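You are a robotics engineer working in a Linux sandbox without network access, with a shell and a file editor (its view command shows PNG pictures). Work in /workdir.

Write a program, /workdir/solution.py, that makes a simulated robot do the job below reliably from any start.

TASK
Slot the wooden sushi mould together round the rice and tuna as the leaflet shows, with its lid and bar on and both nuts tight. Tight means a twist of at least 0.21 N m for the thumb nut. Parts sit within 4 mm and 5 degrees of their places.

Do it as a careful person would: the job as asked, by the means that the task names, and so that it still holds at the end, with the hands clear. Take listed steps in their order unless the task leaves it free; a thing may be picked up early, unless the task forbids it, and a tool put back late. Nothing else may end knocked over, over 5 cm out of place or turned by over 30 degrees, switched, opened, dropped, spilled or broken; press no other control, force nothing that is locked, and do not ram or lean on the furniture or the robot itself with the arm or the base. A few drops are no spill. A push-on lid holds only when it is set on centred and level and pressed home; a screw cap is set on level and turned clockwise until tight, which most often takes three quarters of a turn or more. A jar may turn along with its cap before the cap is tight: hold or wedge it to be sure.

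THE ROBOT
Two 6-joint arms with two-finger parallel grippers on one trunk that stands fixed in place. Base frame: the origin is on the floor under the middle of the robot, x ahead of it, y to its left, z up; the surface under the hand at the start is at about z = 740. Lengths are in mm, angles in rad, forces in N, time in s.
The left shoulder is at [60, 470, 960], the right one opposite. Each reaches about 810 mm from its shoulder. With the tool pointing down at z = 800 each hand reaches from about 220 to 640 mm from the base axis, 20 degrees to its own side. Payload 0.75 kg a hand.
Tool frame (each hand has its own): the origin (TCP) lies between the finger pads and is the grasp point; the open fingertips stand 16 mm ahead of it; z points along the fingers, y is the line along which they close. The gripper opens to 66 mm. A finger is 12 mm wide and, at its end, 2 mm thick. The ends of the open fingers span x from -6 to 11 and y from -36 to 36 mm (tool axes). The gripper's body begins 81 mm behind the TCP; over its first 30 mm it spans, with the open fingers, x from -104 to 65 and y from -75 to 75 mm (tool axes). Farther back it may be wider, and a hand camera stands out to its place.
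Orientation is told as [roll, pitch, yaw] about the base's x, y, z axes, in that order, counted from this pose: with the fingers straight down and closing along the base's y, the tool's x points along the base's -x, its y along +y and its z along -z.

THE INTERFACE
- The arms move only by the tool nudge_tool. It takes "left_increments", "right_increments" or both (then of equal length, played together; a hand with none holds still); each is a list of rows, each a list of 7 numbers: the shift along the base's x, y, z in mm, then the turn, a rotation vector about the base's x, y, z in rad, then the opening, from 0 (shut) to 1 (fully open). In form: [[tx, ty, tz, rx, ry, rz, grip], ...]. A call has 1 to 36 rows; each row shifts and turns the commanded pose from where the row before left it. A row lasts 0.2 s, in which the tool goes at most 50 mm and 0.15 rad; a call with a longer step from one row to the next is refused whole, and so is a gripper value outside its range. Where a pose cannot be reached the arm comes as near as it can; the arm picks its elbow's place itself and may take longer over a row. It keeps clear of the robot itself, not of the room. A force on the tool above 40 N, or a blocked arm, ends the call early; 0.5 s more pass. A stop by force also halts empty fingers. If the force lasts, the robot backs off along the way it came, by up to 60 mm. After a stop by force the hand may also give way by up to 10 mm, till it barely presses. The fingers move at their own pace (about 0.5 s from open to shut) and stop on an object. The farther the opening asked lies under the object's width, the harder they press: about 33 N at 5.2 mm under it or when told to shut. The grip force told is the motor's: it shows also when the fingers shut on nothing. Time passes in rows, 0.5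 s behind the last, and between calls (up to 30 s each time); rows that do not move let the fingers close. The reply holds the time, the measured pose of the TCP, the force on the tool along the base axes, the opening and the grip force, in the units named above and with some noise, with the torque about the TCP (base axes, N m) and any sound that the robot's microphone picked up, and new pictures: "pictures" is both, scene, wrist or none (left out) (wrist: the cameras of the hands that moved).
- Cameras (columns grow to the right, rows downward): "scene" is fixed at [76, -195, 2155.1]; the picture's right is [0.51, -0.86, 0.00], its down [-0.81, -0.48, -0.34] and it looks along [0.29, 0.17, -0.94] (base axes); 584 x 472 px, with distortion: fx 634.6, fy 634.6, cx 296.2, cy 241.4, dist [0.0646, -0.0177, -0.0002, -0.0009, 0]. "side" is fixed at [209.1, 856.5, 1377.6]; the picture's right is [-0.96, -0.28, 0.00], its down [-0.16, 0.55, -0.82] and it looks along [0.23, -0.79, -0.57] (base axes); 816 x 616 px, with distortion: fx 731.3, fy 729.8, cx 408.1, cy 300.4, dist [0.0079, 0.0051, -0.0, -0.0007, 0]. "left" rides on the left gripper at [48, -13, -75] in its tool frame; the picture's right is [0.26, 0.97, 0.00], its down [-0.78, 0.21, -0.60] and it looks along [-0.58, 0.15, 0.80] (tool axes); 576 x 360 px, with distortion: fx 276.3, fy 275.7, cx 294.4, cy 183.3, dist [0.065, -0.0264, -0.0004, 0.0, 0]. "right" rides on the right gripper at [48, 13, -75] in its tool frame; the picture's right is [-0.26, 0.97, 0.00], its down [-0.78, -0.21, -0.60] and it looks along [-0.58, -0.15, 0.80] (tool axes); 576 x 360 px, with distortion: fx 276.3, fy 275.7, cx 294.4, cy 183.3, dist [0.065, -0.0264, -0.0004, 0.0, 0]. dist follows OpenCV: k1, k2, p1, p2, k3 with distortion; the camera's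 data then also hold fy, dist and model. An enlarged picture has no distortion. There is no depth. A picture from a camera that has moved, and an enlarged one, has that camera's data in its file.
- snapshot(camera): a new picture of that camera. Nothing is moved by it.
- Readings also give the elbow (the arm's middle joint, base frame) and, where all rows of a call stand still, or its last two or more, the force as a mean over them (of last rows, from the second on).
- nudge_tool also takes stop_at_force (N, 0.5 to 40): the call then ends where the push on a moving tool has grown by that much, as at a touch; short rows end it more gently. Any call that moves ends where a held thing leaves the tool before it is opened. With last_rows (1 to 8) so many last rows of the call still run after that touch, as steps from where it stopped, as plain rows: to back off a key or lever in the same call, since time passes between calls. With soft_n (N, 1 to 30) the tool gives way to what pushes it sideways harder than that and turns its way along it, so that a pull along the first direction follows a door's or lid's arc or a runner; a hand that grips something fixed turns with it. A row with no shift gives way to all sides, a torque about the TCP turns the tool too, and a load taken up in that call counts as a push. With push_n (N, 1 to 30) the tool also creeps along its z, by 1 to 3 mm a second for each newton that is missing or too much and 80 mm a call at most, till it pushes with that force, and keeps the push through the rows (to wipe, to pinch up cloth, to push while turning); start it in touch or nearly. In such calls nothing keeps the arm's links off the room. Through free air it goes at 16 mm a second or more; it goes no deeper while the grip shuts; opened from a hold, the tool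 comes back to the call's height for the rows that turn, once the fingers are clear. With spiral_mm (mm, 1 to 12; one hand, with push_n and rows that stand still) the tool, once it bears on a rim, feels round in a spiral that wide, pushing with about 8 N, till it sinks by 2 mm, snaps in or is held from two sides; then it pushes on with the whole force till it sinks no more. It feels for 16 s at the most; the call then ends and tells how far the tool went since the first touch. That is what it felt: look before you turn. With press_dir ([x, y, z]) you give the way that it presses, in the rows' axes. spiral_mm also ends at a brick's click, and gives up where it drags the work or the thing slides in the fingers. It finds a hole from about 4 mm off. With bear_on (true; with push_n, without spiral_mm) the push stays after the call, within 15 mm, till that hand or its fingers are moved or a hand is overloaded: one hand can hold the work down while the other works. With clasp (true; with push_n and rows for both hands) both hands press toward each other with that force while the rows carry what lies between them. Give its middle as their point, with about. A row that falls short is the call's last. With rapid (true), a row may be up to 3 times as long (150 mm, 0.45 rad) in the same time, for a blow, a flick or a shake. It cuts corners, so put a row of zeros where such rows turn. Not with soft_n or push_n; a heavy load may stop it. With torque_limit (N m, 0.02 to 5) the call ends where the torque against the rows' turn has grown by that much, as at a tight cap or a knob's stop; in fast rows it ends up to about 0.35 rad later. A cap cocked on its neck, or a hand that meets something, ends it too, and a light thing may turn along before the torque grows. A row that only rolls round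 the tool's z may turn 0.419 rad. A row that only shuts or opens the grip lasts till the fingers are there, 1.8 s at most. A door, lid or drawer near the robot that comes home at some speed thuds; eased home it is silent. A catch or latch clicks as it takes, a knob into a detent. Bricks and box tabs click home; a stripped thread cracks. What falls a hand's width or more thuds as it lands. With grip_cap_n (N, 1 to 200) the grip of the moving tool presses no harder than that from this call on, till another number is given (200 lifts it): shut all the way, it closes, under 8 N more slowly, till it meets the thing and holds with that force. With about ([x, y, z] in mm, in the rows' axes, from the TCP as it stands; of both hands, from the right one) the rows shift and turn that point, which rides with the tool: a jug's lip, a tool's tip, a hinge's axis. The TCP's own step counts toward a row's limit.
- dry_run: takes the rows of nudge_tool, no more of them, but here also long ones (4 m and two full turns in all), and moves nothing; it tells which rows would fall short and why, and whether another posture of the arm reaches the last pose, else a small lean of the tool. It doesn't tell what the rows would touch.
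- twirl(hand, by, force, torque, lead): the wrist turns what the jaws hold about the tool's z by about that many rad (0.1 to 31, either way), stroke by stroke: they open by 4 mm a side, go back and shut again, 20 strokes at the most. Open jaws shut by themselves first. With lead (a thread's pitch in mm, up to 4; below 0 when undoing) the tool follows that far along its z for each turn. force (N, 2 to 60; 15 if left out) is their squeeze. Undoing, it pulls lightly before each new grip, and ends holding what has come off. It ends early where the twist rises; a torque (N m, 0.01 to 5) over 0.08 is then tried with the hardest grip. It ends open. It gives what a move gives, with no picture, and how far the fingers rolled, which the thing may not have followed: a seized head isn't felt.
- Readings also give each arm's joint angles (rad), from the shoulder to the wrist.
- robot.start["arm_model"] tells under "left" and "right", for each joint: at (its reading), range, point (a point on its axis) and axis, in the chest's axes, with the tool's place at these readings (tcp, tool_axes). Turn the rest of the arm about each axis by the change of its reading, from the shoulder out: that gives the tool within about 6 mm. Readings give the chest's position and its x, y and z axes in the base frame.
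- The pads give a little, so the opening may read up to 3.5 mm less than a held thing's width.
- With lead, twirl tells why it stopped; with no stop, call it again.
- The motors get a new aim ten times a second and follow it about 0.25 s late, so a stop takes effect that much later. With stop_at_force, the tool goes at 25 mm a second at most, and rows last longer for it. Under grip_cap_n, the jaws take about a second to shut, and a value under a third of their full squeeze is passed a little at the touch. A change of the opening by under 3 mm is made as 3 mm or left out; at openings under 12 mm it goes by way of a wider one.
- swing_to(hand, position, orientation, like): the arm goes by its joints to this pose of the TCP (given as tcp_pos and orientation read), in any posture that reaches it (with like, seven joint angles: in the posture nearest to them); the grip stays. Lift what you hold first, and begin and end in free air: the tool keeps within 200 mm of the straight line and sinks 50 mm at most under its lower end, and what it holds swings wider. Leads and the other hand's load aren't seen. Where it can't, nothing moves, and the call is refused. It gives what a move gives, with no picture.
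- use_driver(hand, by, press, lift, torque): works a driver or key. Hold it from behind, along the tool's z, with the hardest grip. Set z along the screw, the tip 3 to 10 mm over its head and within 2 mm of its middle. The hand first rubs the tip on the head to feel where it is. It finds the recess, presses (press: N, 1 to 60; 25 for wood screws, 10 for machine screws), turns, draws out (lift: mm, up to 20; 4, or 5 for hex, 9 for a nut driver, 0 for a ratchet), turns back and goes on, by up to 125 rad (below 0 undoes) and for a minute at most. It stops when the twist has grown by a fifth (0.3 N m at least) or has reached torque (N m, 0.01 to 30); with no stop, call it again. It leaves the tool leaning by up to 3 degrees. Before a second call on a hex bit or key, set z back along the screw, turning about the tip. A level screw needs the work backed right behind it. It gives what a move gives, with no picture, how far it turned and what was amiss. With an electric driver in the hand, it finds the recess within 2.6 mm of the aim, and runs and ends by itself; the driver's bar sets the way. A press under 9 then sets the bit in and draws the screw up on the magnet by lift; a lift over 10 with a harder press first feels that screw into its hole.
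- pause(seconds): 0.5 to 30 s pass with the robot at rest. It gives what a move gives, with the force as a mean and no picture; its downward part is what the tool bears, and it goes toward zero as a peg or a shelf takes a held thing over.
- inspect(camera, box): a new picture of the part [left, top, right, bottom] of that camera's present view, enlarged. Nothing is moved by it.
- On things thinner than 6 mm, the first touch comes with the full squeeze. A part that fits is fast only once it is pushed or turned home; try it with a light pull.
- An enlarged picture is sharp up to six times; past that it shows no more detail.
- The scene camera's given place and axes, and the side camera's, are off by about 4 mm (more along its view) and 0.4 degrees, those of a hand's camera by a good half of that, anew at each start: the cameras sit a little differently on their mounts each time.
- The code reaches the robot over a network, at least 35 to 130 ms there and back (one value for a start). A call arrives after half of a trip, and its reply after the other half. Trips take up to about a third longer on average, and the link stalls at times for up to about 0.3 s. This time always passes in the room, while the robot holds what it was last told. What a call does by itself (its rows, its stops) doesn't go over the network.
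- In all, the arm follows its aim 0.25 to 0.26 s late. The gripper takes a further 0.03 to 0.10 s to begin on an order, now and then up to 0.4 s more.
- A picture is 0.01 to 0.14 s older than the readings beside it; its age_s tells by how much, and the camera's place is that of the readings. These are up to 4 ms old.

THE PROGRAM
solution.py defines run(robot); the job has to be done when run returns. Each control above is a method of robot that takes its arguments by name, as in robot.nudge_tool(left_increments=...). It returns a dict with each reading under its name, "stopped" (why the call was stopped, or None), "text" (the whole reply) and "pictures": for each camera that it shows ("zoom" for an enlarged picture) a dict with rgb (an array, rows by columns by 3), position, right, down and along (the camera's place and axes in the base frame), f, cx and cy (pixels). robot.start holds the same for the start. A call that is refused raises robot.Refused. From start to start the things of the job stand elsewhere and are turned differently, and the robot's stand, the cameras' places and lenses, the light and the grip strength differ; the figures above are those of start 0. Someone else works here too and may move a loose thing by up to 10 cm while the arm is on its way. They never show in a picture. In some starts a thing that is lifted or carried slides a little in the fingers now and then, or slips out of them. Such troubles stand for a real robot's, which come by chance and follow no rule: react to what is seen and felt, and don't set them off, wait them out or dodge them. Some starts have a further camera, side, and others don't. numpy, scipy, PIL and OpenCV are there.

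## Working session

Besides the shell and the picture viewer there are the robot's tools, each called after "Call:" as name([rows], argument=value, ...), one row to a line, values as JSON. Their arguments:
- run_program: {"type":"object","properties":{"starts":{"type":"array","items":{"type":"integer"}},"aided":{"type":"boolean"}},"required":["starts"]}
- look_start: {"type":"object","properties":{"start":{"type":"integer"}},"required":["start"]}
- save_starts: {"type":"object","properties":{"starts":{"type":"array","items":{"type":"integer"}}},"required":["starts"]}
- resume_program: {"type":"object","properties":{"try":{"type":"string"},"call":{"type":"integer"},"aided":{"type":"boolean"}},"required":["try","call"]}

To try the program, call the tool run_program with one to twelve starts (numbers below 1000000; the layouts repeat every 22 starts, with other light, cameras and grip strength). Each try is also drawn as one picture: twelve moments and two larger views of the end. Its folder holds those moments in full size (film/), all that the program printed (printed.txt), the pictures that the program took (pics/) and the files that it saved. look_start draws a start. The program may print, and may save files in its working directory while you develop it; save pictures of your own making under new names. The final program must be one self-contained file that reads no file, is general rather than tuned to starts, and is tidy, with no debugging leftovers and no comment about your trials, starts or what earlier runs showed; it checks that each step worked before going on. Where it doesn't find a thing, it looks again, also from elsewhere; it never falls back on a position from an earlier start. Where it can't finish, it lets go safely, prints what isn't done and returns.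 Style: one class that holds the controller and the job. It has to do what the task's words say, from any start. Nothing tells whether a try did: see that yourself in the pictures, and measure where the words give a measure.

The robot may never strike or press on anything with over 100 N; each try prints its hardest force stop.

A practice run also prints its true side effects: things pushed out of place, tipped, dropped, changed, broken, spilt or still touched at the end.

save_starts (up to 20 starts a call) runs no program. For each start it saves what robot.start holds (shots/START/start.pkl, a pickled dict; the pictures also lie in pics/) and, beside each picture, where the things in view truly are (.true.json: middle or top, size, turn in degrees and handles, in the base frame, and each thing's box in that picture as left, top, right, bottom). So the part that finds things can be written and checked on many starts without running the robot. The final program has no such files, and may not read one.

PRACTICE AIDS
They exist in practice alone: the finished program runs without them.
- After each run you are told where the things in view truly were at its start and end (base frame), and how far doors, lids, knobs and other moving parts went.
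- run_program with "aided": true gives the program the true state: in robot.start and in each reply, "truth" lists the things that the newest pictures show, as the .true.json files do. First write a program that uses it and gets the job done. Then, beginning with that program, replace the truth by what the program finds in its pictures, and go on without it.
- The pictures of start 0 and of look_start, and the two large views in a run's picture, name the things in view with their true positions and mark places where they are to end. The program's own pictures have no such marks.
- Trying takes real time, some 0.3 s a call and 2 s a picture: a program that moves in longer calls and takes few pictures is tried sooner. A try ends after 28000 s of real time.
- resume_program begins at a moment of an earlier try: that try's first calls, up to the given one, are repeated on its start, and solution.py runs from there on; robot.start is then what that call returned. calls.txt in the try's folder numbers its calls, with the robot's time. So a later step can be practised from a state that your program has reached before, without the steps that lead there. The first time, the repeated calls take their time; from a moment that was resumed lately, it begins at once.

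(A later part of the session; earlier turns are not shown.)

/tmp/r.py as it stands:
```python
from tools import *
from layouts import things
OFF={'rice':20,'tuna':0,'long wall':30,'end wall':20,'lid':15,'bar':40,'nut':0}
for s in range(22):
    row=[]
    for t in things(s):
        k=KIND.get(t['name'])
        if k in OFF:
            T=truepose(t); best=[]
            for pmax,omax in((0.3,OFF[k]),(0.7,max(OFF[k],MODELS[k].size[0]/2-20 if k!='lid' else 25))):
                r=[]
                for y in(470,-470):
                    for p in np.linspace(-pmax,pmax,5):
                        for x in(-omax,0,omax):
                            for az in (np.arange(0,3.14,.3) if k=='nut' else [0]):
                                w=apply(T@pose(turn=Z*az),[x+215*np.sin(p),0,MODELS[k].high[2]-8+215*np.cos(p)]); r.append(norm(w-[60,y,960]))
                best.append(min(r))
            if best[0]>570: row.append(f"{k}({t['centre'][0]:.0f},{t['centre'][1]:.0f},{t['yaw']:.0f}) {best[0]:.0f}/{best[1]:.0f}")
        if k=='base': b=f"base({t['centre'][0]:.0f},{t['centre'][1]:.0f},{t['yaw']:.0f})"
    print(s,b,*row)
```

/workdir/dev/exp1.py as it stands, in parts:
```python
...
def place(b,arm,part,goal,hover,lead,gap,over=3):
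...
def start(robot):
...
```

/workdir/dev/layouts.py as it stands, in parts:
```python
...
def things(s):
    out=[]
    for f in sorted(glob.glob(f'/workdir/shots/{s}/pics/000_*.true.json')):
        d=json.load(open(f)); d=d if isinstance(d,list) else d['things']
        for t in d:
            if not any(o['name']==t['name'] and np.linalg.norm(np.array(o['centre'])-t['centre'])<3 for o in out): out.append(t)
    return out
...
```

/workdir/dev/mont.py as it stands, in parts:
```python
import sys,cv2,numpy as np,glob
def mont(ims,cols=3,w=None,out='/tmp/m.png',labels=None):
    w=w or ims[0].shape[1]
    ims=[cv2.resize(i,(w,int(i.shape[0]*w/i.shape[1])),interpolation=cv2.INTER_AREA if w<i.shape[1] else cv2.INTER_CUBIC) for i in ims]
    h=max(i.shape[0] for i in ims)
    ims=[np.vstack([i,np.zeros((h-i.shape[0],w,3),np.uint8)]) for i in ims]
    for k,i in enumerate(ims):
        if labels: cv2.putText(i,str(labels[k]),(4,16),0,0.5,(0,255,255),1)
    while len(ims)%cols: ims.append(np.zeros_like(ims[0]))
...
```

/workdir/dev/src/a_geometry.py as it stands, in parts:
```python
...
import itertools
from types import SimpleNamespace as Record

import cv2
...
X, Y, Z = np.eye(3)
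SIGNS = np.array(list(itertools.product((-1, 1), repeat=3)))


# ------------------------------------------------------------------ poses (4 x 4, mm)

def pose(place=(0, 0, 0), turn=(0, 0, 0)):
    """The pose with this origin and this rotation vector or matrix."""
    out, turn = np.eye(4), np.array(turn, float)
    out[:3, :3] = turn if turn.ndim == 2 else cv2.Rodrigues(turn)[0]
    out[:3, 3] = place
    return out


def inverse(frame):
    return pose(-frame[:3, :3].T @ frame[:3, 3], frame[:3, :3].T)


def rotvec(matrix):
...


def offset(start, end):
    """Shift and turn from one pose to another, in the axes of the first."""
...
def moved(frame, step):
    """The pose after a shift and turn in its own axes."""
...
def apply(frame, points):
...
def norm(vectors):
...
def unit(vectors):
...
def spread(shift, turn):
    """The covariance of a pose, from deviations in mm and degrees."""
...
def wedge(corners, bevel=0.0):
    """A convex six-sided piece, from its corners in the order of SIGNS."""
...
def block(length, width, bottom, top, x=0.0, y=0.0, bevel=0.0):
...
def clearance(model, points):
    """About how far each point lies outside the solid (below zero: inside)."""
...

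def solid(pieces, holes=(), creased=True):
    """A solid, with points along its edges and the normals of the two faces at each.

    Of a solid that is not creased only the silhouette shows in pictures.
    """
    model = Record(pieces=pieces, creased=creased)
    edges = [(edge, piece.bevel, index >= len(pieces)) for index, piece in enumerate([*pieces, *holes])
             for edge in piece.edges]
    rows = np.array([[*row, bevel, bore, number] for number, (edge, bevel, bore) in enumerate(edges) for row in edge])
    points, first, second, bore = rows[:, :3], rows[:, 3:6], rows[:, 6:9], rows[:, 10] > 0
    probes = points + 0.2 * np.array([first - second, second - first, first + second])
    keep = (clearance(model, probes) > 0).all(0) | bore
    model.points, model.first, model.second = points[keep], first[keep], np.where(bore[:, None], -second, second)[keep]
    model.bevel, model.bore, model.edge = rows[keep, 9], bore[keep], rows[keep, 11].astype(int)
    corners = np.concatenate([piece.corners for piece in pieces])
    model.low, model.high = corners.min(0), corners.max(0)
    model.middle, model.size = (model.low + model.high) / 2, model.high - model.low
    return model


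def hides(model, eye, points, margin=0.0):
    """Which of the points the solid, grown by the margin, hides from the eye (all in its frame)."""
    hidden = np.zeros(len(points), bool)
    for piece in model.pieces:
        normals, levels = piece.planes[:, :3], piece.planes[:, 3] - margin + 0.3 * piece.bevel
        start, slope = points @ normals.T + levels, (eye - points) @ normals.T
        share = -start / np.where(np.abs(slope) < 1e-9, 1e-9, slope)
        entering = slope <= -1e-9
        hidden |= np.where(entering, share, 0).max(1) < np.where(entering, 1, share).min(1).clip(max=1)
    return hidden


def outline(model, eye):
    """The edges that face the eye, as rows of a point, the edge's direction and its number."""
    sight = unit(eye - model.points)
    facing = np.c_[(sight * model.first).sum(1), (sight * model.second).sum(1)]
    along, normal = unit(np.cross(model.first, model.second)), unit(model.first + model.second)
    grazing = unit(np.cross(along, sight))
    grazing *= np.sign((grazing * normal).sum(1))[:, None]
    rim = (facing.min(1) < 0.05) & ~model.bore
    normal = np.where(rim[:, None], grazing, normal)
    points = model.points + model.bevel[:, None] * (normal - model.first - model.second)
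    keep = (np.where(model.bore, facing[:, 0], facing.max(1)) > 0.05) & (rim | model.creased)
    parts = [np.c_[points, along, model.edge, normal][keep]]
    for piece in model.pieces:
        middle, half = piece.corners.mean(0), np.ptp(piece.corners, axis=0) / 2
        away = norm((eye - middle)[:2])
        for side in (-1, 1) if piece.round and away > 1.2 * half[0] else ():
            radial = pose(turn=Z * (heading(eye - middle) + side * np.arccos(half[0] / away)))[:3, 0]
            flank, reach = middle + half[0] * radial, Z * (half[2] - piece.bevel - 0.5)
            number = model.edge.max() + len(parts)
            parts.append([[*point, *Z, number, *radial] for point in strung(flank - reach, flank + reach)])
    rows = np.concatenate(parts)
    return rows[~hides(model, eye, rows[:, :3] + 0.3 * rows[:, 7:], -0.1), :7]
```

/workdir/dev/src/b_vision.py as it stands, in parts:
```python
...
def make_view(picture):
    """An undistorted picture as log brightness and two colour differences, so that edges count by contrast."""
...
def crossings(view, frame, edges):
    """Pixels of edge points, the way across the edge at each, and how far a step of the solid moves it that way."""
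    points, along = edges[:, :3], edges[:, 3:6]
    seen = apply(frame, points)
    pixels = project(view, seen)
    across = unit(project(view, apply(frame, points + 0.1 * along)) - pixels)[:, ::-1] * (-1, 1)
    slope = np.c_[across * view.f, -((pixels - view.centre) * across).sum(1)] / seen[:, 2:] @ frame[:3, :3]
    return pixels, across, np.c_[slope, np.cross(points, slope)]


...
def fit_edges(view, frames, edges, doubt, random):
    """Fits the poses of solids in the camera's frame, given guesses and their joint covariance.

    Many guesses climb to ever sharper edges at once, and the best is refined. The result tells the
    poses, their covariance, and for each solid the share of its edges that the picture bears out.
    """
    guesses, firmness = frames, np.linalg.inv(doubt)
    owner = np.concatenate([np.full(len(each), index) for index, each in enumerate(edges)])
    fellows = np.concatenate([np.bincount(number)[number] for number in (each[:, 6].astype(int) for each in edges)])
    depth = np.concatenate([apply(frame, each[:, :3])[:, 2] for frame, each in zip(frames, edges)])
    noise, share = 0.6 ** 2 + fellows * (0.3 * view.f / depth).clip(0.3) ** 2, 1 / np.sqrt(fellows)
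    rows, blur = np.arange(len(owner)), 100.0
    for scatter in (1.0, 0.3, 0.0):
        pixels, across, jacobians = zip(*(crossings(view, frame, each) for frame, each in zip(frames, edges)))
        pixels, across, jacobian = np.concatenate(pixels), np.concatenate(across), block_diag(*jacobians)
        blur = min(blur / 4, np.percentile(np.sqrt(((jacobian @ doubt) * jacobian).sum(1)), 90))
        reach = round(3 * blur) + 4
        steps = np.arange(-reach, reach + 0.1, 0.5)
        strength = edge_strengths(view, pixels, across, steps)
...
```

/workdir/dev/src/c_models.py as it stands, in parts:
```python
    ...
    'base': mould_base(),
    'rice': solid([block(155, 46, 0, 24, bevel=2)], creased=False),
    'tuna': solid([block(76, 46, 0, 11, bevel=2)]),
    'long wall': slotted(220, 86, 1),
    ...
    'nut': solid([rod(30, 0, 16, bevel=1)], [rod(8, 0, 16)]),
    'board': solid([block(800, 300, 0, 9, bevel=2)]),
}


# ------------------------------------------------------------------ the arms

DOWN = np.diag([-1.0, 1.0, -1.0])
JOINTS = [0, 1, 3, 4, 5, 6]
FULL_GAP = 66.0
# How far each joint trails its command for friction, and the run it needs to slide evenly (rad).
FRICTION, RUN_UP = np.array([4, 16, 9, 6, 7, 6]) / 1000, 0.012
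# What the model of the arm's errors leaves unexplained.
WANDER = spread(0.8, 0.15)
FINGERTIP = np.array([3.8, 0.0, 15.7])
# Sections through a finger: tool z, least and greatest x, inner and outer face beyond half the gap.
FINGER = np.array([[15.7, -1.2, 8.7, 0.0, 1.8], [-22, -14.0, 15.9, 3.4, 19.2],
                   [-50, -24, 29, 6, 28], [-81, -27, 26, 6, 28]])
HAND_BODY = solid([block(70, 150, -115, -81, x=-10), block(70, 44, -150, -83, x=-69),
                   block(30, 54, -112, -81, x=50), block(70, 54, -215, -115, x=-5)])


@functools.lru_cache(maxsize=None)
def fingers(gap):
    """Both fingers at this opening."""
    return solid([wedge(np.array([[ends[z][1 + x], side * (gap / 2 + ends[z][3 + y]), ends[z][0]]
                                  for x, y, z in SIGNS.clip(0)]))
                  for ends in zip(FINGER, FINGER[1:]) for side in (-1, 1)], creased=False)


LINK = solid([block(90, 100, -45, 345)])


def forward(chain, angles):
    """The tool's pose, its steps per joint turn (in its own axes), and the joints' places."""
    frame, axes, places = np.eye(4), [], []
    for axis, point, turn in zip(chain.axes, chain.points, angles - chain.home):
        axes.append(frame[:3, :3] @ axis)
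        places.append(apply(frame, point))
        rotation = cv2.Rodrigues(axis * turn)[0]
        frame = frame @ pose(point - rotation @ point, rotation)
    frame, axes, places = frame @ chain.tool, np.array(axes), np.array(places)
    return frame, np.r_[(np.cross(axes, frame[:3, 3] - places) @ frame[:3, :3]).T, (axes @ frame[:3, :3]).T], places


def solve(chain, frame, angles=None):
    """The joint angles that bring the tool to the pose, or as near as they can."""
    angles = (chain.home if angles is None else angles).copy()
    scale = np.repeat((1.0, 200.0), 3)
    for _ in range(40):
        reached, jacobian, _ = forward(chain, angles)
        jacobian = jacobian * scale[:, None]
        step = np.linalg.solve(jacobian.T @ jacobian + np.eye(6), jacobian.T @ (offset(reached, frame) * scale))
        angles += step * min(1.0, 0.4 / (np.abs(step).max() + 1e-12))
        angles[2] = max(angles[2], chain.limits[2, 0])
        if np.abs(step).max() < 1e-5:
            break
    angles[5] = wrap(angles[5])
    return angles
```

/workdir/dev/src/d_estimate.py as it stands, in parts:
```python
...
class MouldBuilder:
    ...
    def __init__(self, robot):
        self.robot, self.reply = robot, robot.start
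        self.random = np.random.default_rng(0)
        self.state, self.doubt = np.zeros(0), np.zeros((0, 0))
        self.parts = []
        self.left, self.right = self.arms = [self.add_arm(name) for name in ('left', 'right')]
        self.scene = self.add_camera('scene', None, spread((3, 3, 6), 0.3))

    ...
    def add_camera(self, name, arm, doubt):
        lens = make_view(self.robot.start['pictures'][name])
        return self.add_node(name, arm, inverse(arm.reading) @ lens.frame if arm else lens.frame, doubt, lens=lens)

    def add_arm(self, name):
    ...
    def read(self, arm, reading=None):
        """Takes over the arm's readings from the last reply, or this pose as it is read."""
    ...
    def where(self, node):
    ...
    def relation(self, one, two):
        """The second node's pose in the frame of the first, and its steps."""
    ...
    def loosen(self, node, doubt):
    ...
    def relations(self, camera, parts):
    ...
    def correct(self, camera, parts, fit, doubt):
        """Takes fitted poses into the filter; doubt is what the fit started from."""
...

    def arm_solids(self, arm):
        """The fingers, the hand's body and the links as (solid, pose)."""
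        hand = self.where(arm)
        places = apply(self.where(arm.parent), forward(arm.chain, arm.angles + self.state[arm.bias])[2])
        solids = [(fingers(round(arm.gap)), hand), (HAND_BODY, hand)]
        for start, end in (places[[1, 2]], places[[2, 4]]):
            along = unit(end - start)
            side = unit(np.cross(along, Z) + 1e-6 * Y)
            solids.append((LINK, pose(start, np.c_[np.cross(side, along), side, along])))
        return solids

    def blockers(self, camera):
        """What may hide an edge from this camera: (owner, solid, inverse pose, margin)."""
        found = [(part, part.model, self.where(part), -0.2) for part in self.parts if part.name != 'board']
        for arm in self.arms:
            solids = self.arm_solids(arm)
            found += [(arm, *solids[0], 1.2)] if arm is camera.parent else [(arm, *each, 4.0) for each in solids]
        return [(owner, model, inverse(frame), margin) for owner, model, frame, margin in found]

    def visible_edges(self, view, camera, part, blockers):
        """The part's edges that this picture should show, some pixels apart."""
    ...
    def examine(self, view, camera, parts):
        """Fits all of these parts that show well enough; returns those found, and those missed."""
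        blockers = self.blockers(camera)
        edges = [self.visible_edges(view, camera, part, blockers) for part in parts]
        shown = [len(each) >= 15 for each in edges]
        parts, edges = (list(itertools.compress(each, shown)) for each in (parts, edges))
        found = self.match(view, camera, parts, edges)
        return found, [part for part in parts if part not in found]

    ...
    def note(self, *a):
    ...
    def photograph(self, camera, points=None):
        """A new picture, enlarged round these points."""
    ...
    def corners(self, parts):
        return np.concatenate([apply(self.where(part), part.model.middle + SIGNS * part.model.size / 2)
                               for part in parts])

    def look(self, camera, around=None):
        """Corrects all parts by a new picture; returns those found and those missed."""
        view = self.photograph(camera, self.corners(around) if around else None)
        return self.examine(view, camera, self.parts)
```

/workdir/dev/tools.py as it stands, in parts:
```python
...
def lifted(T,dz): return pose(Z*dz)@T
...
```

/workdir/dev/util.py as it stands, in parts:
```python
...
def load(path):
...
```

View /tmp/m.png

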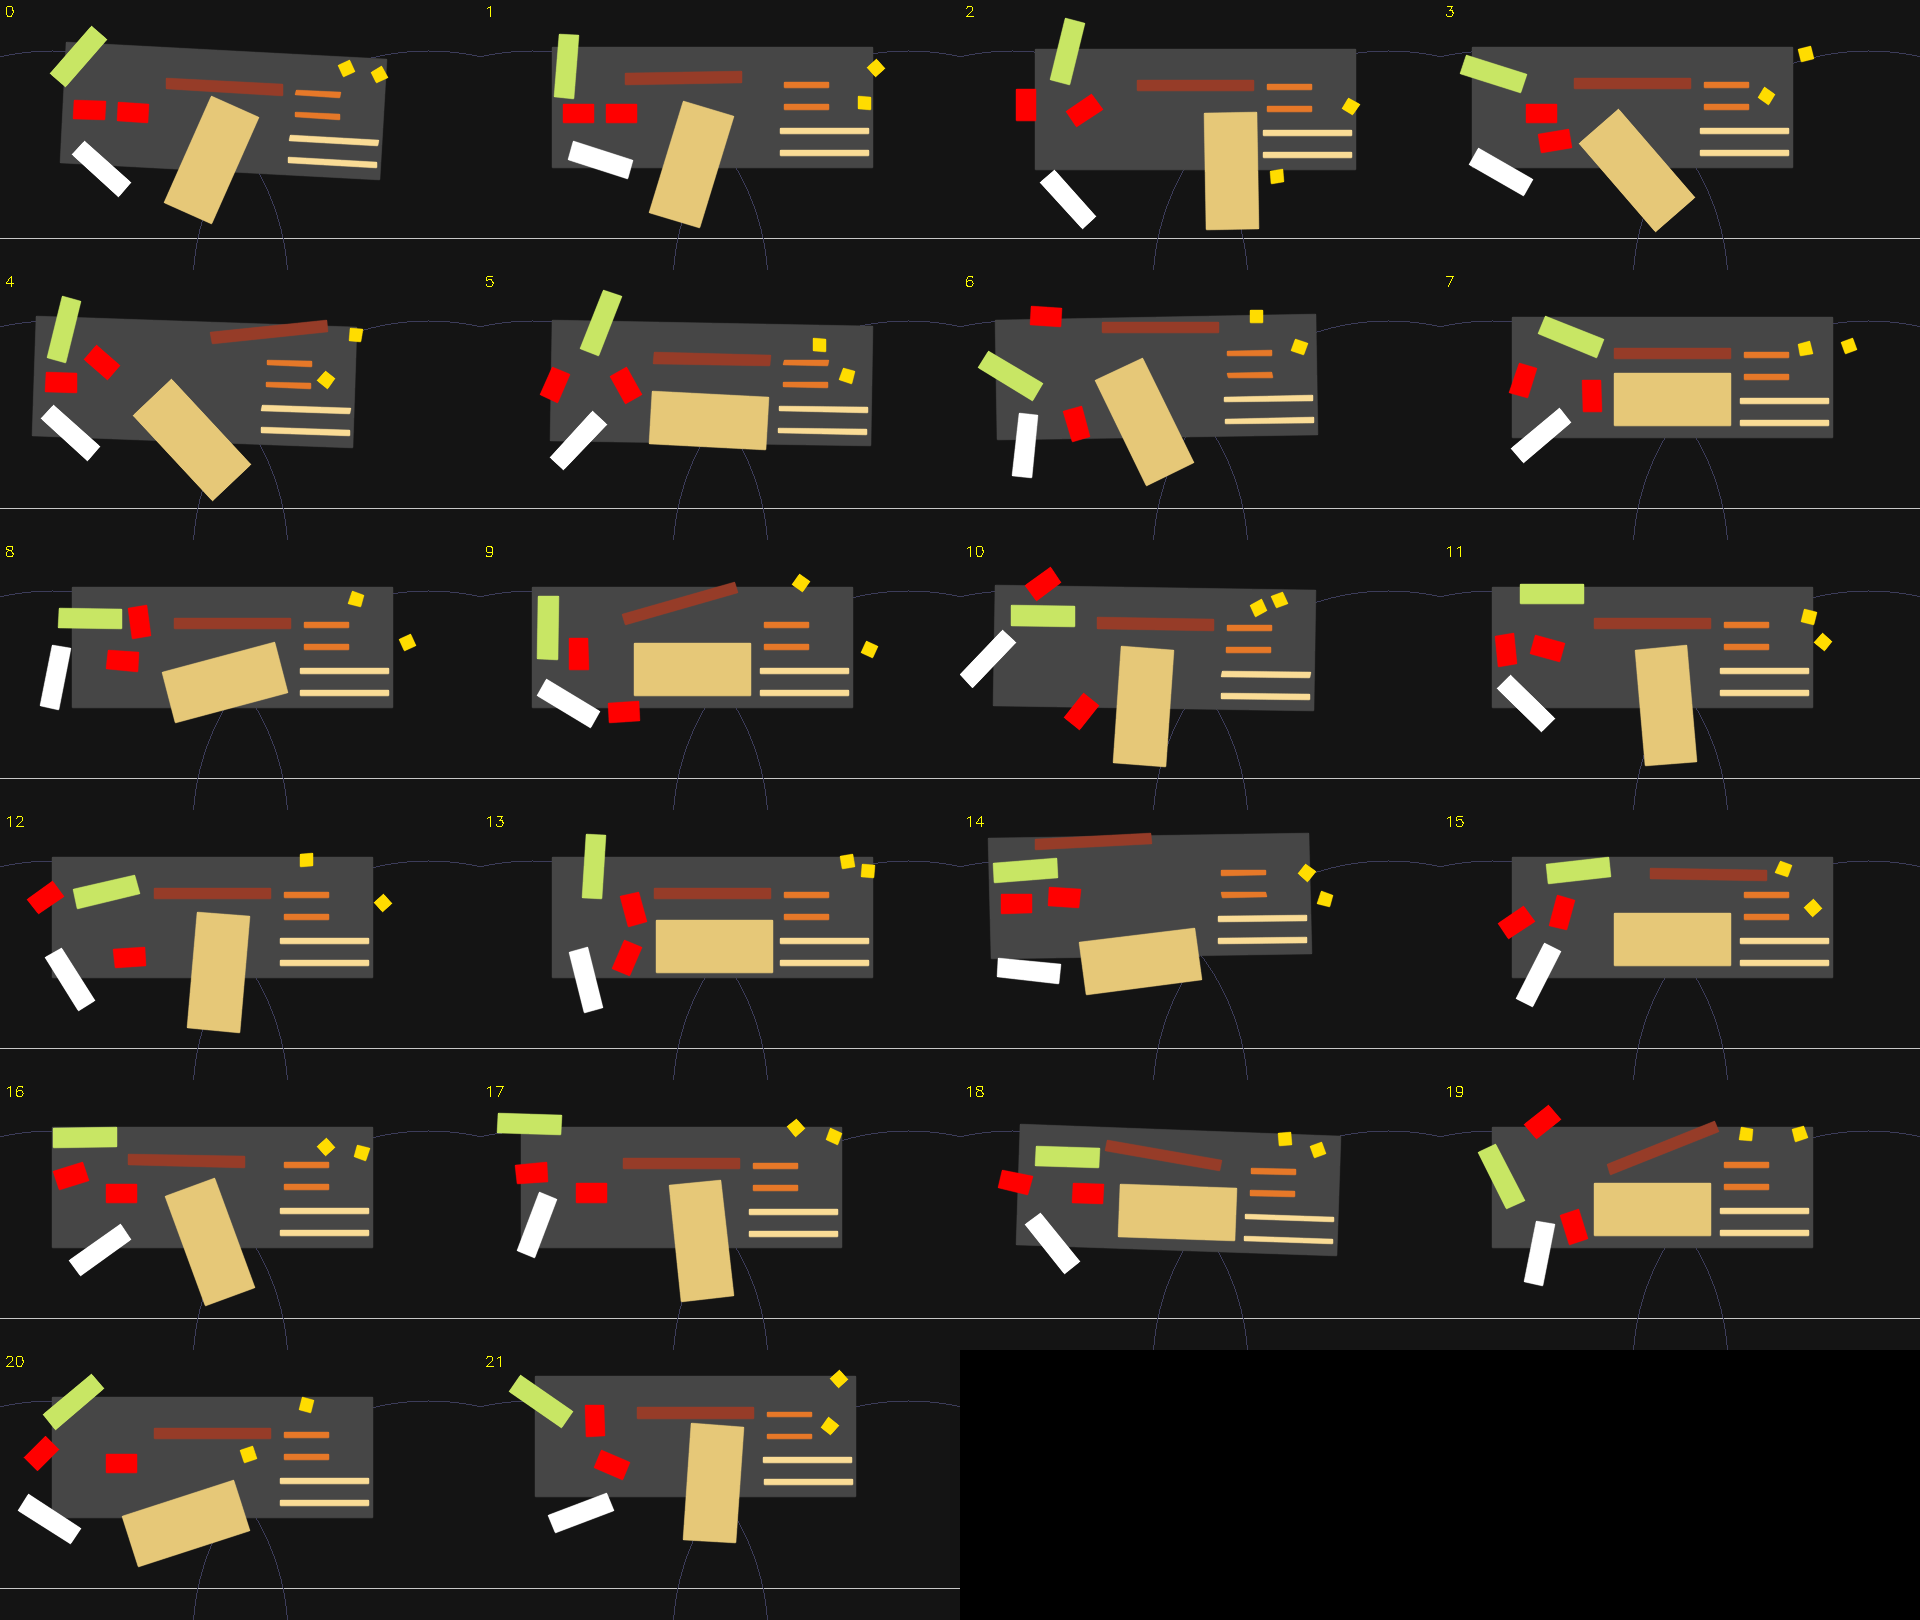

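```bash
cd /workdir/dev; PYTHONPATH=$PYTHONPATH:. python /tmp/r.py; grep -rn "out of reach" ../runs/013_start5/ --include=*.txt | cut -c1-600 | head -3; tail -3 ../runs/013_start5/calls.txt | cut -c1-400
```

```text
0 base(374,71,156) bar(558,39,-93) 601/540
1 base(364,71,163) bar(580,92,91) 586/530
2 base(348,-79,1) bar(562,11,-90) 615/540
3 base(349,108,-139) end wall(562,-115,-90) 572/534
4 base(350,119,-137) bar(620,-73,-84) 642/603
5 base(398,27,-93) bar(552,20,-91) 603/532
6 base(396,139,-154) tuna(659,385,-94) 604/604 end wall(567,-124,-89) 573/538 bar(631,100,90) 630/582 nut(658,-142,1) 619/546
7 base(452,20,-90) lid(608,273,-112) 582/583 bar(567,20,-90) 614/542
8 base(419,37,105) bar(567,20,-90) 614/542
9 base(452,70,-90) bar(616,100,106) 593/499 nut(668,-202,56) 601/529
10 base(359,142,-4) nut(605,-146,27) 571/497
11 base(361,35,5) lid(640,321,-90) 585/581 bar(567,70,-90) 587/527
12 base(369,53,-5) bar(567,70,-90) 587/527 nut(650,-166,-88) 600/527
13 base(435,14,-90) bar(567,20,-90) 614/542
14 base(397,149,97) end wall(563,-110,-89) 576/539 end wall(618,-109,-89) 626/592 bar(696,267,-87) 638/626
15 base(452,20,-90) lid(624,254,-84) 573/550 bar(614,-72,-91) 626/567
16 base(370,75,20)
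17 base(373,47,6) lid(665,476,88) 605/605 bar(567,96,-90) 575/520 nut(656,-190,130) 595/523
18 base(444,56,-92) bar(587,91,-100) 611/569
19 base(452,70,-90) tuna(670,344,-51) 575/514 bar(605,43,112) 605/484 nut(639,-166,84) 591/517
20 base(341,135,-72) bar(567,70,-90) 587/527 nut(637,-166,75) 589/516 nut(514,-21,19) 576/503
21 base(442,17,176) end wall(614,-174,-90) 594/567 bar(618,61,-90) 636/578 nut(702,-297,130) 602/528
159 296.9 s nudge_tool
160 297.0 s inspect
161 297.2 s inspect
```

```bash
cd /workdir/dev; df -h /workdir | tail -1; du -sh ../runs/013_start5 ../runs; ls ../runs/013_start5/pics | head -5; ls ../runs/013_start5/pics | wc -l; python - <<'E'
import pickle,json,numpy as np
from layouts import things
st=pickle.load(open('/workdir/shots/0/start.pkl','rb')); print(st['arm_model']['left']['range'], st.keys())
names=set()
for s in range(22):
    T=things(s); names|={t['name'] for t in T}
print(names)
E
cat ../runs/013_start5/printed.txt | tail -5 | cut -c1-700
```

```text
/dev/vda        252G  2.3G   79G   3% /
40M	../runs/013_start5
531M	../runs
000_left.json
000_left.png
000_right.json
000_right.png
000_scene.json
162
[[-3.05433, 3.05433], [-1.81514, 1.22173], [0.0, 0.0], [0.03491, 3.10669], [-3.05433, 3.05433], [-1.8326, 2.19911], [-3.05433, 3.05433]] dict_keys(['stopped', 'text', 'time', 'left_tcp_pos', 'left_orientation', 'left_contact_force', 'left_moment', 'left_finger_gap', 'left_gripper_force', 'left_joint angles', 'left_elbow', 'right_tcp_pos', 'right_orientation', 'right_contact_force', 'right_moment', 'right_finger_gap', 'right_gripper_force', 'right_joint angles', 'right_elbow', 'chest position', 'chest axes', 'pictures', 'arm_model'])
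{'end wall', 'black cutting board', 'tuna slice', 'sushi mould leaflet', 'mould lid', 'long wall', 'rice bar', 'clamp bar', 'mould base', 'thumb nut'}
           ~~~~~~~~~~~~^^
Refused: row 1 steps farther than a row can; nothing moved
```

```bash
cd /workdir/dev; python - <<'E'
import numpy as np
from layouts import things
for s in range(22):
    T={t['name']:t for t in things(s)}; l=T['sushi mould leaflet']; b=T['black cutting board']
    print(s,l['centre'],l['size'],l['yaw'],l['tilt'],'|',b['centre'],b['yaw'])
E
```

```text
Traceback (most recent call last):
  File "<stdin>", line 4, in <module>
KeyError: 'sushi mould leaflet'
```

```bash
cd /workdir/dev; python - <<'E'
import numpy as np
from layouts import things
for s in range(22):
    T={t['name']:t for t in things(s)}; l=T.get('sushi mould leaflet'); b=T['black cutting board']
    if l: print(s,l['centre'],l['size'],l['yaw'],l['tilt'],'|',b['centre'],b['yaw'])
E
python mont.py 3 600 ../shots/{4,6,14,9,19,21}/pics/000_scene.png
```

```text
10 [780.0, 120.0, 873.0] [420.0, 193.0, 265.0] -90.0 0 | [505.0, 113.0, 748.0] -91.0
```

View /tmp/m.png

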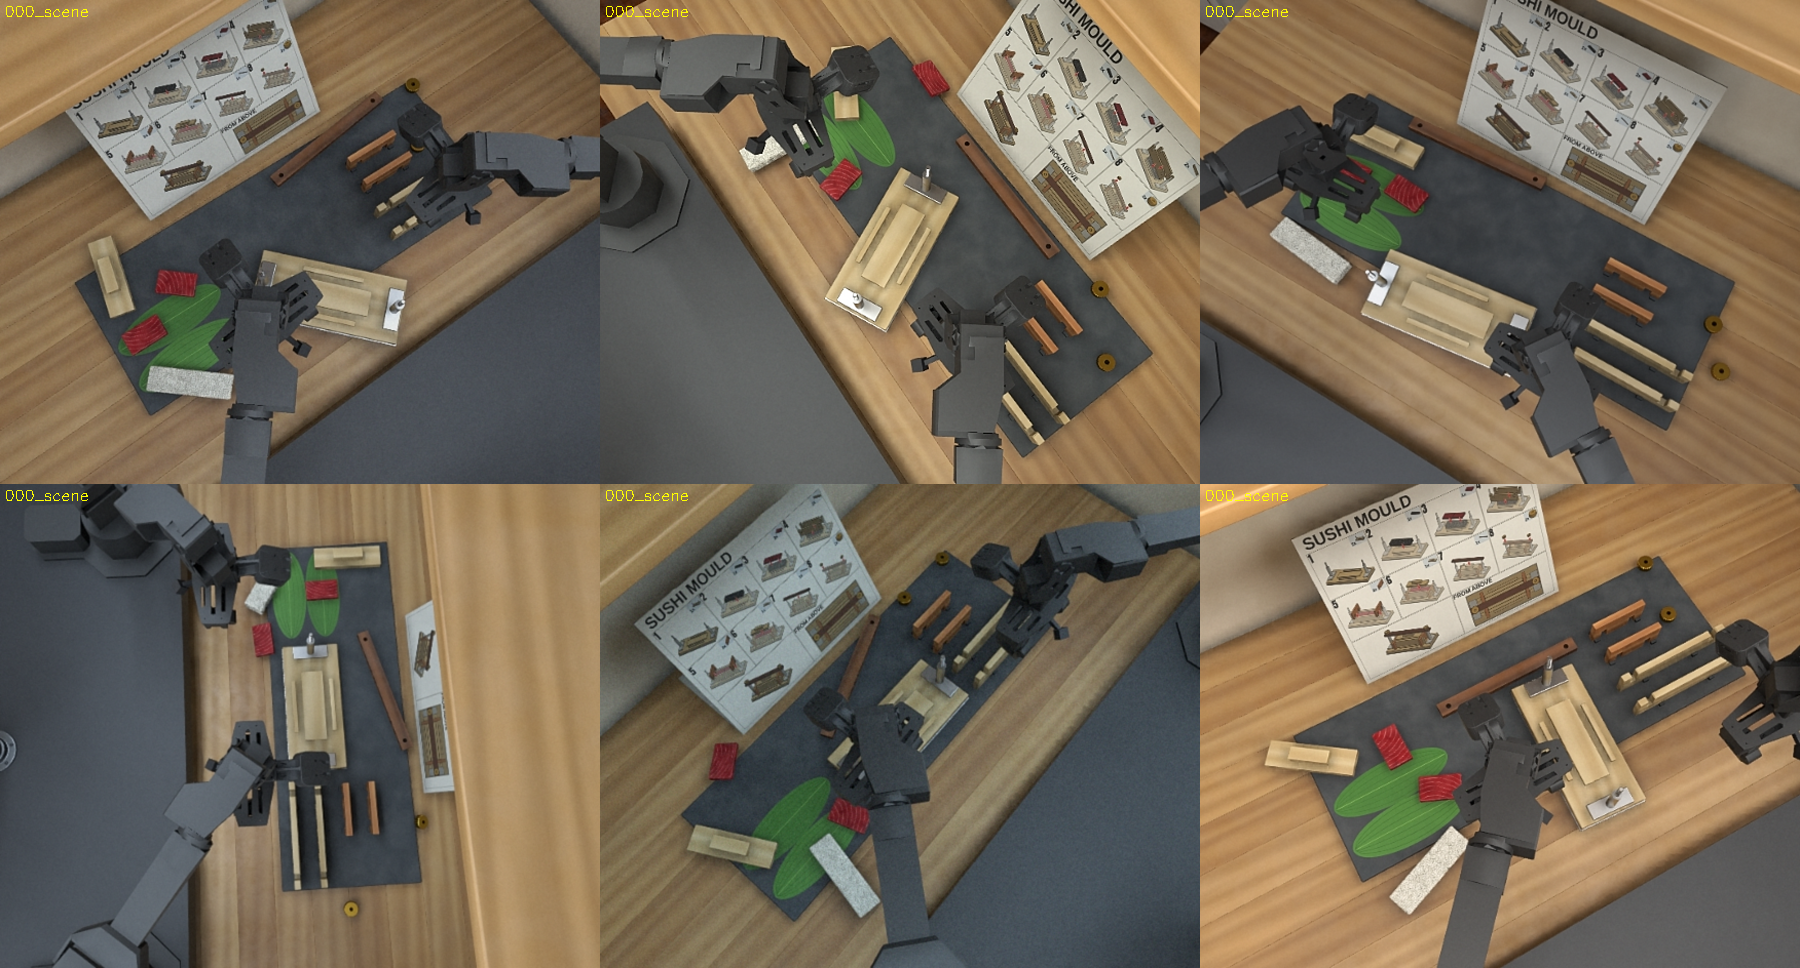

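```bash
cd /workdir/dev; python - <<'E'
import re
def sub(f,a,b,n=1):
    s=open(f).read(); assert s.count(a)>=1,(f,a); open(f,'w').write(s.replace(a,b) if n==0 else s.replace(a,b,n))
A='src/a_geometry.py';B='src/b_vision.py';C='src/c_models.py';D='src/d_estimate.py'
sub(A,'''def inverse(frame):''','''def lifted(frame, rise):
    return pose(Z * rise) @ frame


def inverse(frame):''')
sub(A,'''def solid(pieces, holes=(), creased=True):
    """A solid, with points along its edges and the normals of the two faces at each.

    Of a solid that is not creased only the silhouette shows in pictures.
    """
    model = Record(pieces=pieces, creased=creased)''','''def solid(pieces, holes=(), creased=True, rough=0.3):
    """A solid, with points along its edges and the normals of the two faces at each.

    Of a solid that is not creased only the silhouette shows in pictures. Its true edges may lie
    as far from these as it is rough.
    """
    model = Record(pieces=pieces, creased=creased, rough=rough)''')
sub(A,'''    model.middle, model.size = (model.low + model.high) / 2, model.high - model.low
    return model
''','''    model.middle, model.size = (model.low + model.high) / 2, model.high - model.low
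    model.box = model.middle + SIGNS * model.size / 2
    model.probes = np.concatenate([model.points[::max(3, len(model.points) // 300)],
                                   *(piece.corners for piece in pieces if not piece.round)])
    return model


def separation(one, two, frame):
    """About how far apart two solids are, up to 30 mm, given the second one's pose in the first."""
    least = 30.0
    if norm(apply(frame, two.middle) - one.middle) < (norm(one.size) + norm(two.size)) / 2 + least:
        for model, points in ((one, apply(frame, two.probes)), (two, apply(inverse(frame), one.probes))):
            points = points[(np.abs(points - model.middle) < model.size / 2 + least).all(1)]
            least = clearance(model, points).min(initial=least) if len(points) else least
    return least
''')
sub(A,'''as rows of a point, the edge's direction and its number."""''','''as rows of a point, the edge's direction, its number and its roughness."""''')
sub(A,'''    return rows[~hides(model, eye, rows[:, :3] + 0.3 * rows[:, 7:], -0.1), :7]''','''    rows = rows[~hides(model, eye, rows[:, :3] + 0.3 * rows[:, 7:], -0.1), :7]
    return np.c_[rows, np.full(len(rows), model.rough)]''')
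sub(B,'''    """Pixels of edge points, the way across the edge at each, and how far a step of the solid moves it that way."""''','''    """Pixels of edge points, a stride across the edge at each, and the strides that a step of the solid moves it."""''')
sub(B,'''    return pixels, across, np.c_[slope, np.cross(points, slope)]''','''    stride = (edges[:, 7:] * view.f / seen[:, 2:]).clip(1)
    return pixels, across * stride, np.c_[slope, np.cross(points, slope)] / stride''')
sub(B,'''    depth = np.concatenate([apply(frame, each[:, :3])[:, 2] for frame, each in zip(frames, edges)])
    noise, share = 0.6 ** 2 + fellows * (0.3 * view.f / depth).clip(0.3) ** 2, 1 / np.sqrt(fellows)''','''    rough = np.concatenate([each[:, 7] * view.f / apply(frame, each[:, :3])[:, 2] for frame, each in zip(frames, edges)])
    noise, share = 0.6 ** 2 + fellows * rough.clip(0.3, 1) ** 2, 1 / np.sqrt(fellows)''')
sub(C,"solid([block(155, 46, 0, 24, bevel=2)], creased=False)","solid([block(155, 46, 0, 24, bevel=4)], creased=False, rough=0.8)")
sub(C,"solid([block(76, 46, 0, 11, bevel=2)])","solid([block(76, 46, 0, 11, bevel=2)], rough=0.4)")
sub(C,'''    'board': solid([block(800, 300, 0, 9, bevel=2)]),
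}
''','''    'board': solid([block(800, 300, 0, 9, bevel=2)]),
}
# Where the fingers take a part: how far from its middle, its width there, the lowest place for
# their tips and the top; and how hard they squeeze (N).
HOLDS = {kind: Record(reach=reach, width=width, low=low, top=top, squeeze=squeeze)
         for kind, (reach, width, low, top, squeeze) in {
             'rice': (30, 46, 9, 24, 4), 'tuna': (12, 46, 2.5, 11, 4), 'long wall': (60, 12, 43, 50, 200),
             'end wall': (36, 12, 43, 50, 200), 'lid': (24, 24, 19, 32, 200), 'bar': (120, 26, 3, 14, 200),
             'nut': (0, 30, 3, 16, 200)}.items()}
# The table under the board with the leaflet leaning behind it (in the board's frame), and the robot's own deck.
DESK = solid([block(1600, 1000, -40, 0),
              wedge(np.array([[230 * x, 400 if y > 0 else 270 + 100 * z, 135 + 135 * z] for x, y, z in SIGNS], float))])
DECK = solid([block(500, 1200, 600, 825, x=-65)])
''')
sub(C,'''HAND_BODY = solid([block(70, 150, -115, -81, x=-10), block(70, 44, -150, -83, x=-69),
                   block(30, 54, -112, -81, x=50), block(70, 54, -215, -115, x=-5)])


@functools.lru_cache(maxsize=None)
def fingers(gap):
    """Both fingers at this opening."""
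    return solid([wedge(np.array([[ends[z][1 + x], side * (gap / 2 + ends[z][3 + y]), ends[z][0]]
                                  for x, y, z in SIGNS.clip(0)]))
                  for ends in zip(FINGER, FINGER[1:]) for side in (-1, 1)], creased=False)


LINK = solid([block(90, 100, -45, 345)])
''','''HAND_BODY = solid([block(70, 150, -115, -81, x=-10), block(70, 44, -150, -83, x=-69),
                   block(30, 54, -112, -81, x=50), block(70, 54, -215, -115, x=-5)])
LINK = solid([block(90, 100, -45, 345)])
# The wrist in the tool's frame, and how far from the shoulder it may go.
WRIST, STRETCH = np.array([0, 0, -199.7]), 592.0
# How much wider than a part the fingers open to take it, and to let it go.
OPENING, RELEASE = 16, 7


@functools.lru_cache(maxsize=None)
def fingers(gap, blunt=False):
    """Both fingers at this opening; blunt ones lack the very tips, which may brush what is near."""
    sections = FINGER.copy()
    sections[0] += 0.12 * blunt * (FINGER[1] - FINGER[0])
    return solid([wedge(np.array([[ends[z][1 + x], side * (gap / 2 + ends[z][3 + y]), ends[z][0]]
                                  for x, y, z in SIGNS.clip(0)]))
                  for ends in zip(sections, sections[1:]) for side in (-1, 1)], creased=False)


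def pinch(place, spin, pitch, roll=0.0):
    """A hand from above with its TCP at this place; pitch turns it about its closing line, roll across that."""
    return pose(place, Z * spin) @ pose(turn=X * roll) @ pose(turn=Y * pitch) @ pose(turn=DOWN)


def spins(kind):
    """The turns about its upright that leave a part looking the same."""
    count = 16 if kind == 'nut' else 2
    return np.arange(count) * 2 * np.pi / count


@functools.lru_cache(maxsize=None)
def grasps(kind):
    """Ways to take a part: the hand's pose in its frame before and after the fingers square it, and a cost."""
    hold, found = HOLDS[kind], []
    pitches, rolls = np.linspace(-0.75, 0.75, 11), (0, -0.1, 0.1, -0.2, 0.2, -0.3, 0.3, -0.45, 0.45)
    shifts = np.unique(np.linspace(-hold.reach, hold.reach, 9))
    for spin, pitch, roll, shift in itertools.product(spins(kind), pitches, rolls, shifts):
        height = hold.low + 2.5 * abs(pitch) + abs(roll) * (hold.width + OPENING) / 2
        if roll and (kind == 'nut' or height + abs(roll) * hold.width / 2 > hold.top - 2):
            continue
        tips = pose(-FINGERTIP * (kind != 'nut', 0, 1))
        found.append(Record(askew=pinch((shift, 0, height), spin, pitch, roll) @ tips, roll=roll,
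                            square=pinch((shift, 0, height), spin, pitch) @ tips,
                            cost=4 * pitch ** 2 + 15 * abs(roll) + (shift / 25) ** 2 / (1 + abs(shift) / 50)))
    return found
''')
sub(D,'''        self.parts = []
''','''        self.parts, self.board, self.base = [], None, None
''')
sub(D,"lens = make_view(self.robot.start['pictures'][name])\n","lens = make_view(self.robot.start['pictures'][name])\n        lens.image = lens.rgb = None\n")
s=open(D).read()
a=s.index("    def arm_solids(self, arm):"); b=s.index("    def blockers(")
s=s[:a]+'''    def arm_solids(self, arm, angles=None, jaws=None):
        """The fingers, the hand's body, the forearm and the upper arm as (solid, pose), now or at these readings."""
        stand = self.where(arm.parent)
        tool, _, places = forward(arm.chain, (arm.angles if angles is None else angles) + self.state[arm.bias])
        hand, places = stand @ moved(tool, self.state[arm.slot]), apply(stand, places)
        solids = [(jaws or fingers(round(arm.gap)), hand), (HAND_BODY, hand)]
        for start, end in (places[[2, 4]], places[[1, 2]]):
            along = unit(end - start)
            side = unit(np.cross(along, Z) + 1e-6 * Y)
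            solids.append((LINK, pose(start, np.c_[np.cross(side, along), side, along])))
        return solids

'''+s[b:]
s=s.replace('''        return np.concatenate([apply(self.where(part), part.model.middle + SIGNS * part.model.size / 2)
                               for part in parts])''','''        return np.concatenate([apply(self.where(part), part.model.box) for part in parts])''')
a=s.index("    def look(self, camera")
s=s[:a]+'''    def reconsider(self, view, camera, part, doubt):
        """Takes a part to have shifted, within this doubt, if the picture bears that out clearly better."""
        edges = [self.visible_edges(view, camera, part, self.blockers(camera))]
        if len(edges[0]) < 15:
            return False
        frames, steps = self.relations(camera, [part])
        known = steps @ self.doubt @ steps.T + spread(0.1, 0.05)
        stayed, shifted = (fit_edges(view, frames, edges, known + more, self.random) for more in (0, doubt))
        self.note(view, camera, [part], frames, edges, shifted)
        if shifted.support[0] < max(0.5, stayed.support[0] + 0.08):
            return False
        self.loosen(part, doubt)
        self.correct(camera, [part], shifted, known + doubt)
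        self.loosen(part, doubt / 30)
        return True

    def look(self, camera, around=None, suspect=None, doubt=None):
        """Corrects all parts by a new picture, in which the suspect may have shifted; returns those missed."""
        view = self.photograph(camera, self.corners(around) if around else None)
        if suspect is None:
            return self.examine(view, camera, self.parts)[1]
        missed = self.examine(view, camera, [part for part in self.parts if part is not suspect])[1]
        self.reconsider(view, camera, suspect, doubt)
        return missed + self.examine(view, camera, [suspect])[1]
'''
s=s.replace("[part for part in parts if part not in found]","[part for part in parts if part not in found]")
open(D,'w').write(s)
sub(A,'''from types import SimpleNamespace as Record
''','')
sub(A,'''SIGNS = np.array(list(itertools.product((-1, 1), repeat=3)))
''','''SIGNS = np.array(list(itertools.product((-1, 1), repeat=3)))


class Record:
    """A few named values."""

    def __init__(self, **values):
        vars(self).update(values)


class Setback(Exception):
    """A step has not worked."""
''')
E
cat > src/e_motion.py <<'E'

    # -------------------------------------------------------------- moving

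    def other(self, arm):
        return self.right if arm is self.left else self.left

    def aim(self, arm, hand, near=None):
        """The joint readings at which the hand truly has this pose."""
        local = inverse(self.where(arm.parent)) @ hand @ inverse(moved(arm.rest, self.state[arm.slot]))
        return solve(arm.chain, local, near) - self.state[arm.bias]

    def take(self, reply):
        """Takes in a move's reply; the farther a hand has gone, the less is known of its place."""
        self.reply = reply
        for arm in self.arms:
            before = arm.reading
            self.read(arm)
            gone = norm(offset(before, arm.reading) * np.repeat((1, 150), 3))
            kept = np.exp(-(gone + 15 * (gone > 0.3)) / 400)
            self.state[arm.slot] *= kept
            self.doubt[arm.slot] *= kept
            self.doubt[:, arm.slot] *= kept
            self.loosen(arm, (1 - kept ** 2) * WANDER)

    def send(self, commands, **options):
        """Plays joint commands, given for each arm that moves, as rows. False if they were cut short."""
        rows = {}
        for arm, path in commands.items():
            frames = [forward(arm.chain, angles)[0] for angles in [arm.command, *path]]
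            rows[arm] = np.array([np.r_[end[:3, 3] - start[:3, 3], rotvec(end @ inverse(start))]
                                  for start, end in zip(frames, frames[1:])])
        splits = np.max([np.maximum(norm(each[:, :3]) / 48, norm(each[:, 3:]) / 0.145) for each in rows.values()], 0)
        splits = splits.astype(int) + 1
        rows = {arm: np.repeat(each / splits[:, None], splits, 0) for arm, each in rows.items()}
        for first in range(0, splits.sum(), 36):
            self.take(self.robot.nudge_tool(**options, **{
                arm.name + '_increments': [[*row, arm.grip] for row in each[first:first + 36].tolist()]
                for arm, each in rows.items()}))
            if self.reply['stopped'] or 'out of reach' in self.reply['text']:
                for arm in commands:
                    arm.command = arm.angles
                return False
        for arm, path in commands.items():
            arm.command = path[-1]
        return True

    def commands(self, arm, path):
        """The commands that take the joints along the path in spite of their sag and friction."""
        commands, last = [], arm.angles
        for angles in path:
            going = np.abs(angles - last) > 0.001
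            arm.way, last = np.where(going, np.sign(angles - last), arm.way), np.where(going, angles, last)
            commands.append(angles + arm.trim + arm.way * FRICTION)
            commands[-1][2] = max(commands[-1][2], LEAST_BEND)
        return commands

    def follow(self, arm, path, free=True):
        """Takes the joints along a path. In free air the miss at its end tells how the arm sags."""
        if not self.send({arm: self.commands(arm, path)}):
            return False
        if free:
            miss = (path[-1] - arm.angles).clip(-0.03, 0.03)
            arm.trim = (arm.trim + miss - 0.4 * miss.clip(-0.0015, 0.0015)).clip(-0.1, 0.1)
        return True

    def line(self, arm, start, end, pace):
        """Joint angles from one set to another, with the hand's height changing evenly; pace is in mm a row."""
        first, last = (forward(arm.chain, angles)[0] for angles in (start, end))
        swing = np.abs(end - start) @ (0.6, 0.4, 0.4, 0.6, 0.5, 0.6)
        count = int(max(norm(last[:3, 3] - first[:3, 3]), 300 * swing) / pace) + 1
        path = []
        for share in np.arange(1, count) / count:
            angles = start + share * (end - start)
            frame = forward(arm.chain, angles)[0]
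            frame[2, 3] = first[2, 3] + share * (last[2, 3] - first[2, 3])
            path.append(solve(arm.chain, within_reach(frame), angles))
        return [*path, end]

    def go(self, arm, hand, pace=6.0, free=True):
        """Moves the hand straight to a true pose nearby."""
        start = self.where(arm)
        step = offset(start, self.reachable(arm, hand))
        count, path = int(max(norm(step[:3]), 150 * norm(step[3:])) / pace) + 1, [arm.angles]
        for share in np.arange(1, count + 1) / count:
            path.append(self.aim(arm, moved(start, share * step), path[-1]))
        return self.follow(arm, path[1:], free)

    def glide(self, arm, hand, lead):
        """Comes to a pose from a little way off, slowly and with every joint sliding, which lands best."""
        end = self.aim(arm, hand, arm.angles)
        run = end - self.aim(arm, self.reachable(arm, pose(lead) @ hand), end)
        way = np.where(np.abs(run) > 0.002, np.sign(run), (1, 1, 1, -1, 1, 1))
        start = end - way * np.maximum(np.abs(run), RUN_UP)
        path = self.line(arm, arm.angles, start, 10.0)
        count = max(10, round(norm(lead) / 3))
        return self.follow(arm, [*path, start, *np.linspace(start, end, count + 1)[1:]])

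    def reachable(self, arm, hand):
        """The pose, drawn toward the shoulder if it lies beyond the arm's reach."""
        stand = self.where(arm.parent)
        return stand @ within_reach(inverse(stand) @ hand)

    def obstacles(self, arm, *but):
        """All that the arm must keep clear of, as (solid, pose)."""
        found = [(DECK, np.eye(4)), *self.arm_solids(self.other(arm))]
        found += [(DESK, self.where(self.board))] if self.board else []
        return found + [(part.model, self.where(part)) for part in self.parts if part not in (arm.held, *but)]

    def room(self, arm, angles, gap, obstacles, load=()):
        """The arm's least clearance at these readings, with its load given as (solid, pose in the hand)."""
        solids = self.arm_solids(arm, angles, fingers(round(gap), True))[:3]
        solids += [(model, solids[0][1] @ frame) for model, frame in load]
        return min(separation(model, other, back @ frame) - 4 * (model in (HAND_BODY, LINK))
                   for model, back in [(model, inverse(frame)) for model, frame in solids] for other, frame in obstacles)

    def travel(self, arm, hand):
        """Takes the hand to a pose in free air, over whatever is in the way."""
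        start, hand, obstacles = self.where(arm), self.reachable(arm, hand), self.obstacles(arm)
        load = [(arm.held.model, self.relation(arm, arm.held)[0])] if arm.held else []
        end, pace, routes = self.aim(arm, hand), 25 if arm.held else 32, []
        for rise in range(0, 181, 30):
            height = max(start[2, 3], hand[2, 3]) + rise
            up, over = (self.aim(arm, self.reachable(arm, lifted(frame, height - frame[2, 3])), near)
                        for frame, near in ((start, arm.angles), (hand, end)))
            across = self.line(arm, up, over, pace)
            room = min(self.room(arm, angles, arm.gap, obstacles, load) for angles in [up, *across])
            routes.append((room, self.line(arm, arm.angles, up, pace) + across + self.line(arm, over, end, pace / 2)))
            if room > 18 or height > 1030:
                break
        room, path = max(routes, key=lambda route: route[0])
        self.log('travel', arm.name, hand[:3, 3], 'room', round(room), 'rise', rise)
        if not self.follow(arm, path):
            raise Setback(f'the {arm.name} arm was stopped on its way')

    def set_grip(self, arm, gap, squeeze=200):
        arm.grip = float(np.clip(gap / FULL_GAP, 0, 1))
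        self.send({arm: [arm.command] * (2 if gap else 8)}, grip_cap_n=squeeze)

    def view_pose(self, arm, target, azimuth, elevation, distance):
        """The hand's pose from which its camera sees the target just over the fingertips."""
        sight = -pose(turn=Z * azimuth)[:3, :3] @ (np.cos(elevation), 0, np.sin(elevation))
        ray = arm.camera.rest[:3, :3] @ unit(Z - 0.2 * Y)
        turn = Rotation.align_vectors([sight, unit(np.cross(Z, sight))], [ray, Y], weights=[100, 1])[0].as_matrix()
        return pose(target - sight * distance - turn @ arm.camera.rest[:3, 3], turn)

    def stand_by(self, arm, hand):
        """Takes the open hand to this pose, unless it is there."""
        if norm(offset(self.where(arm), self.reachable(arm, hand)) * np.repeat((1, 150), 3)) > 30:
            arm.grip = 1.0
            self.travel(arm, hand)

    def park(self, arm):
        """Takes the hand back over the robot's deck, out of the scene camera's view of the table."""
        self.stand_by(arm, pinch((70, 190 * arm.side, 1010), -arm.side * np.pi / 2, 0))

    def watch(self, arm):
        """Takes the hand to where its camera sees the other hand work at the mould."""
        self.stand_by(arm, self.view_pose(arm, apply(self.where(self.base), 60 * Z), arm.side, 0.6, 400))
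E
python - <<'E'
f='/workdir/dev/src/c_models.py'; s=open(f).read()
s=s.replace('''# The wrist in the tool's frame, and how far from the shoulder it may go.
WRIST, STRETCH = np.array([0, 0, -199.7]), 592.0''','''# The wrist in the tool's frame, how far from the shoulder it may go, and the elbow's least bend.
WRIST, STRETCH, LEAST_BEND = np.array([0, 0, -199.7]), 592.0, 0.31''')
s=s.replace('''def forward(chain, angles):''','''def within_reach(hand):
    """A hand's pose in its shoulder's frame, shifted level as far as the arm's length demands."""
    wrist = apply(hand, WRIST)
    excess = norm(wrist[:2]) - np.sqrt(max(STRETCH ** 2 - wrist[2] ** 2, 0))
    return pose(-max(excess, 0) * unit(wrist * (1, 1, 0))) @ hand


def forward(chain, angles):''')
open(f,'w').write(s)
E
```

```text
(no output)
```

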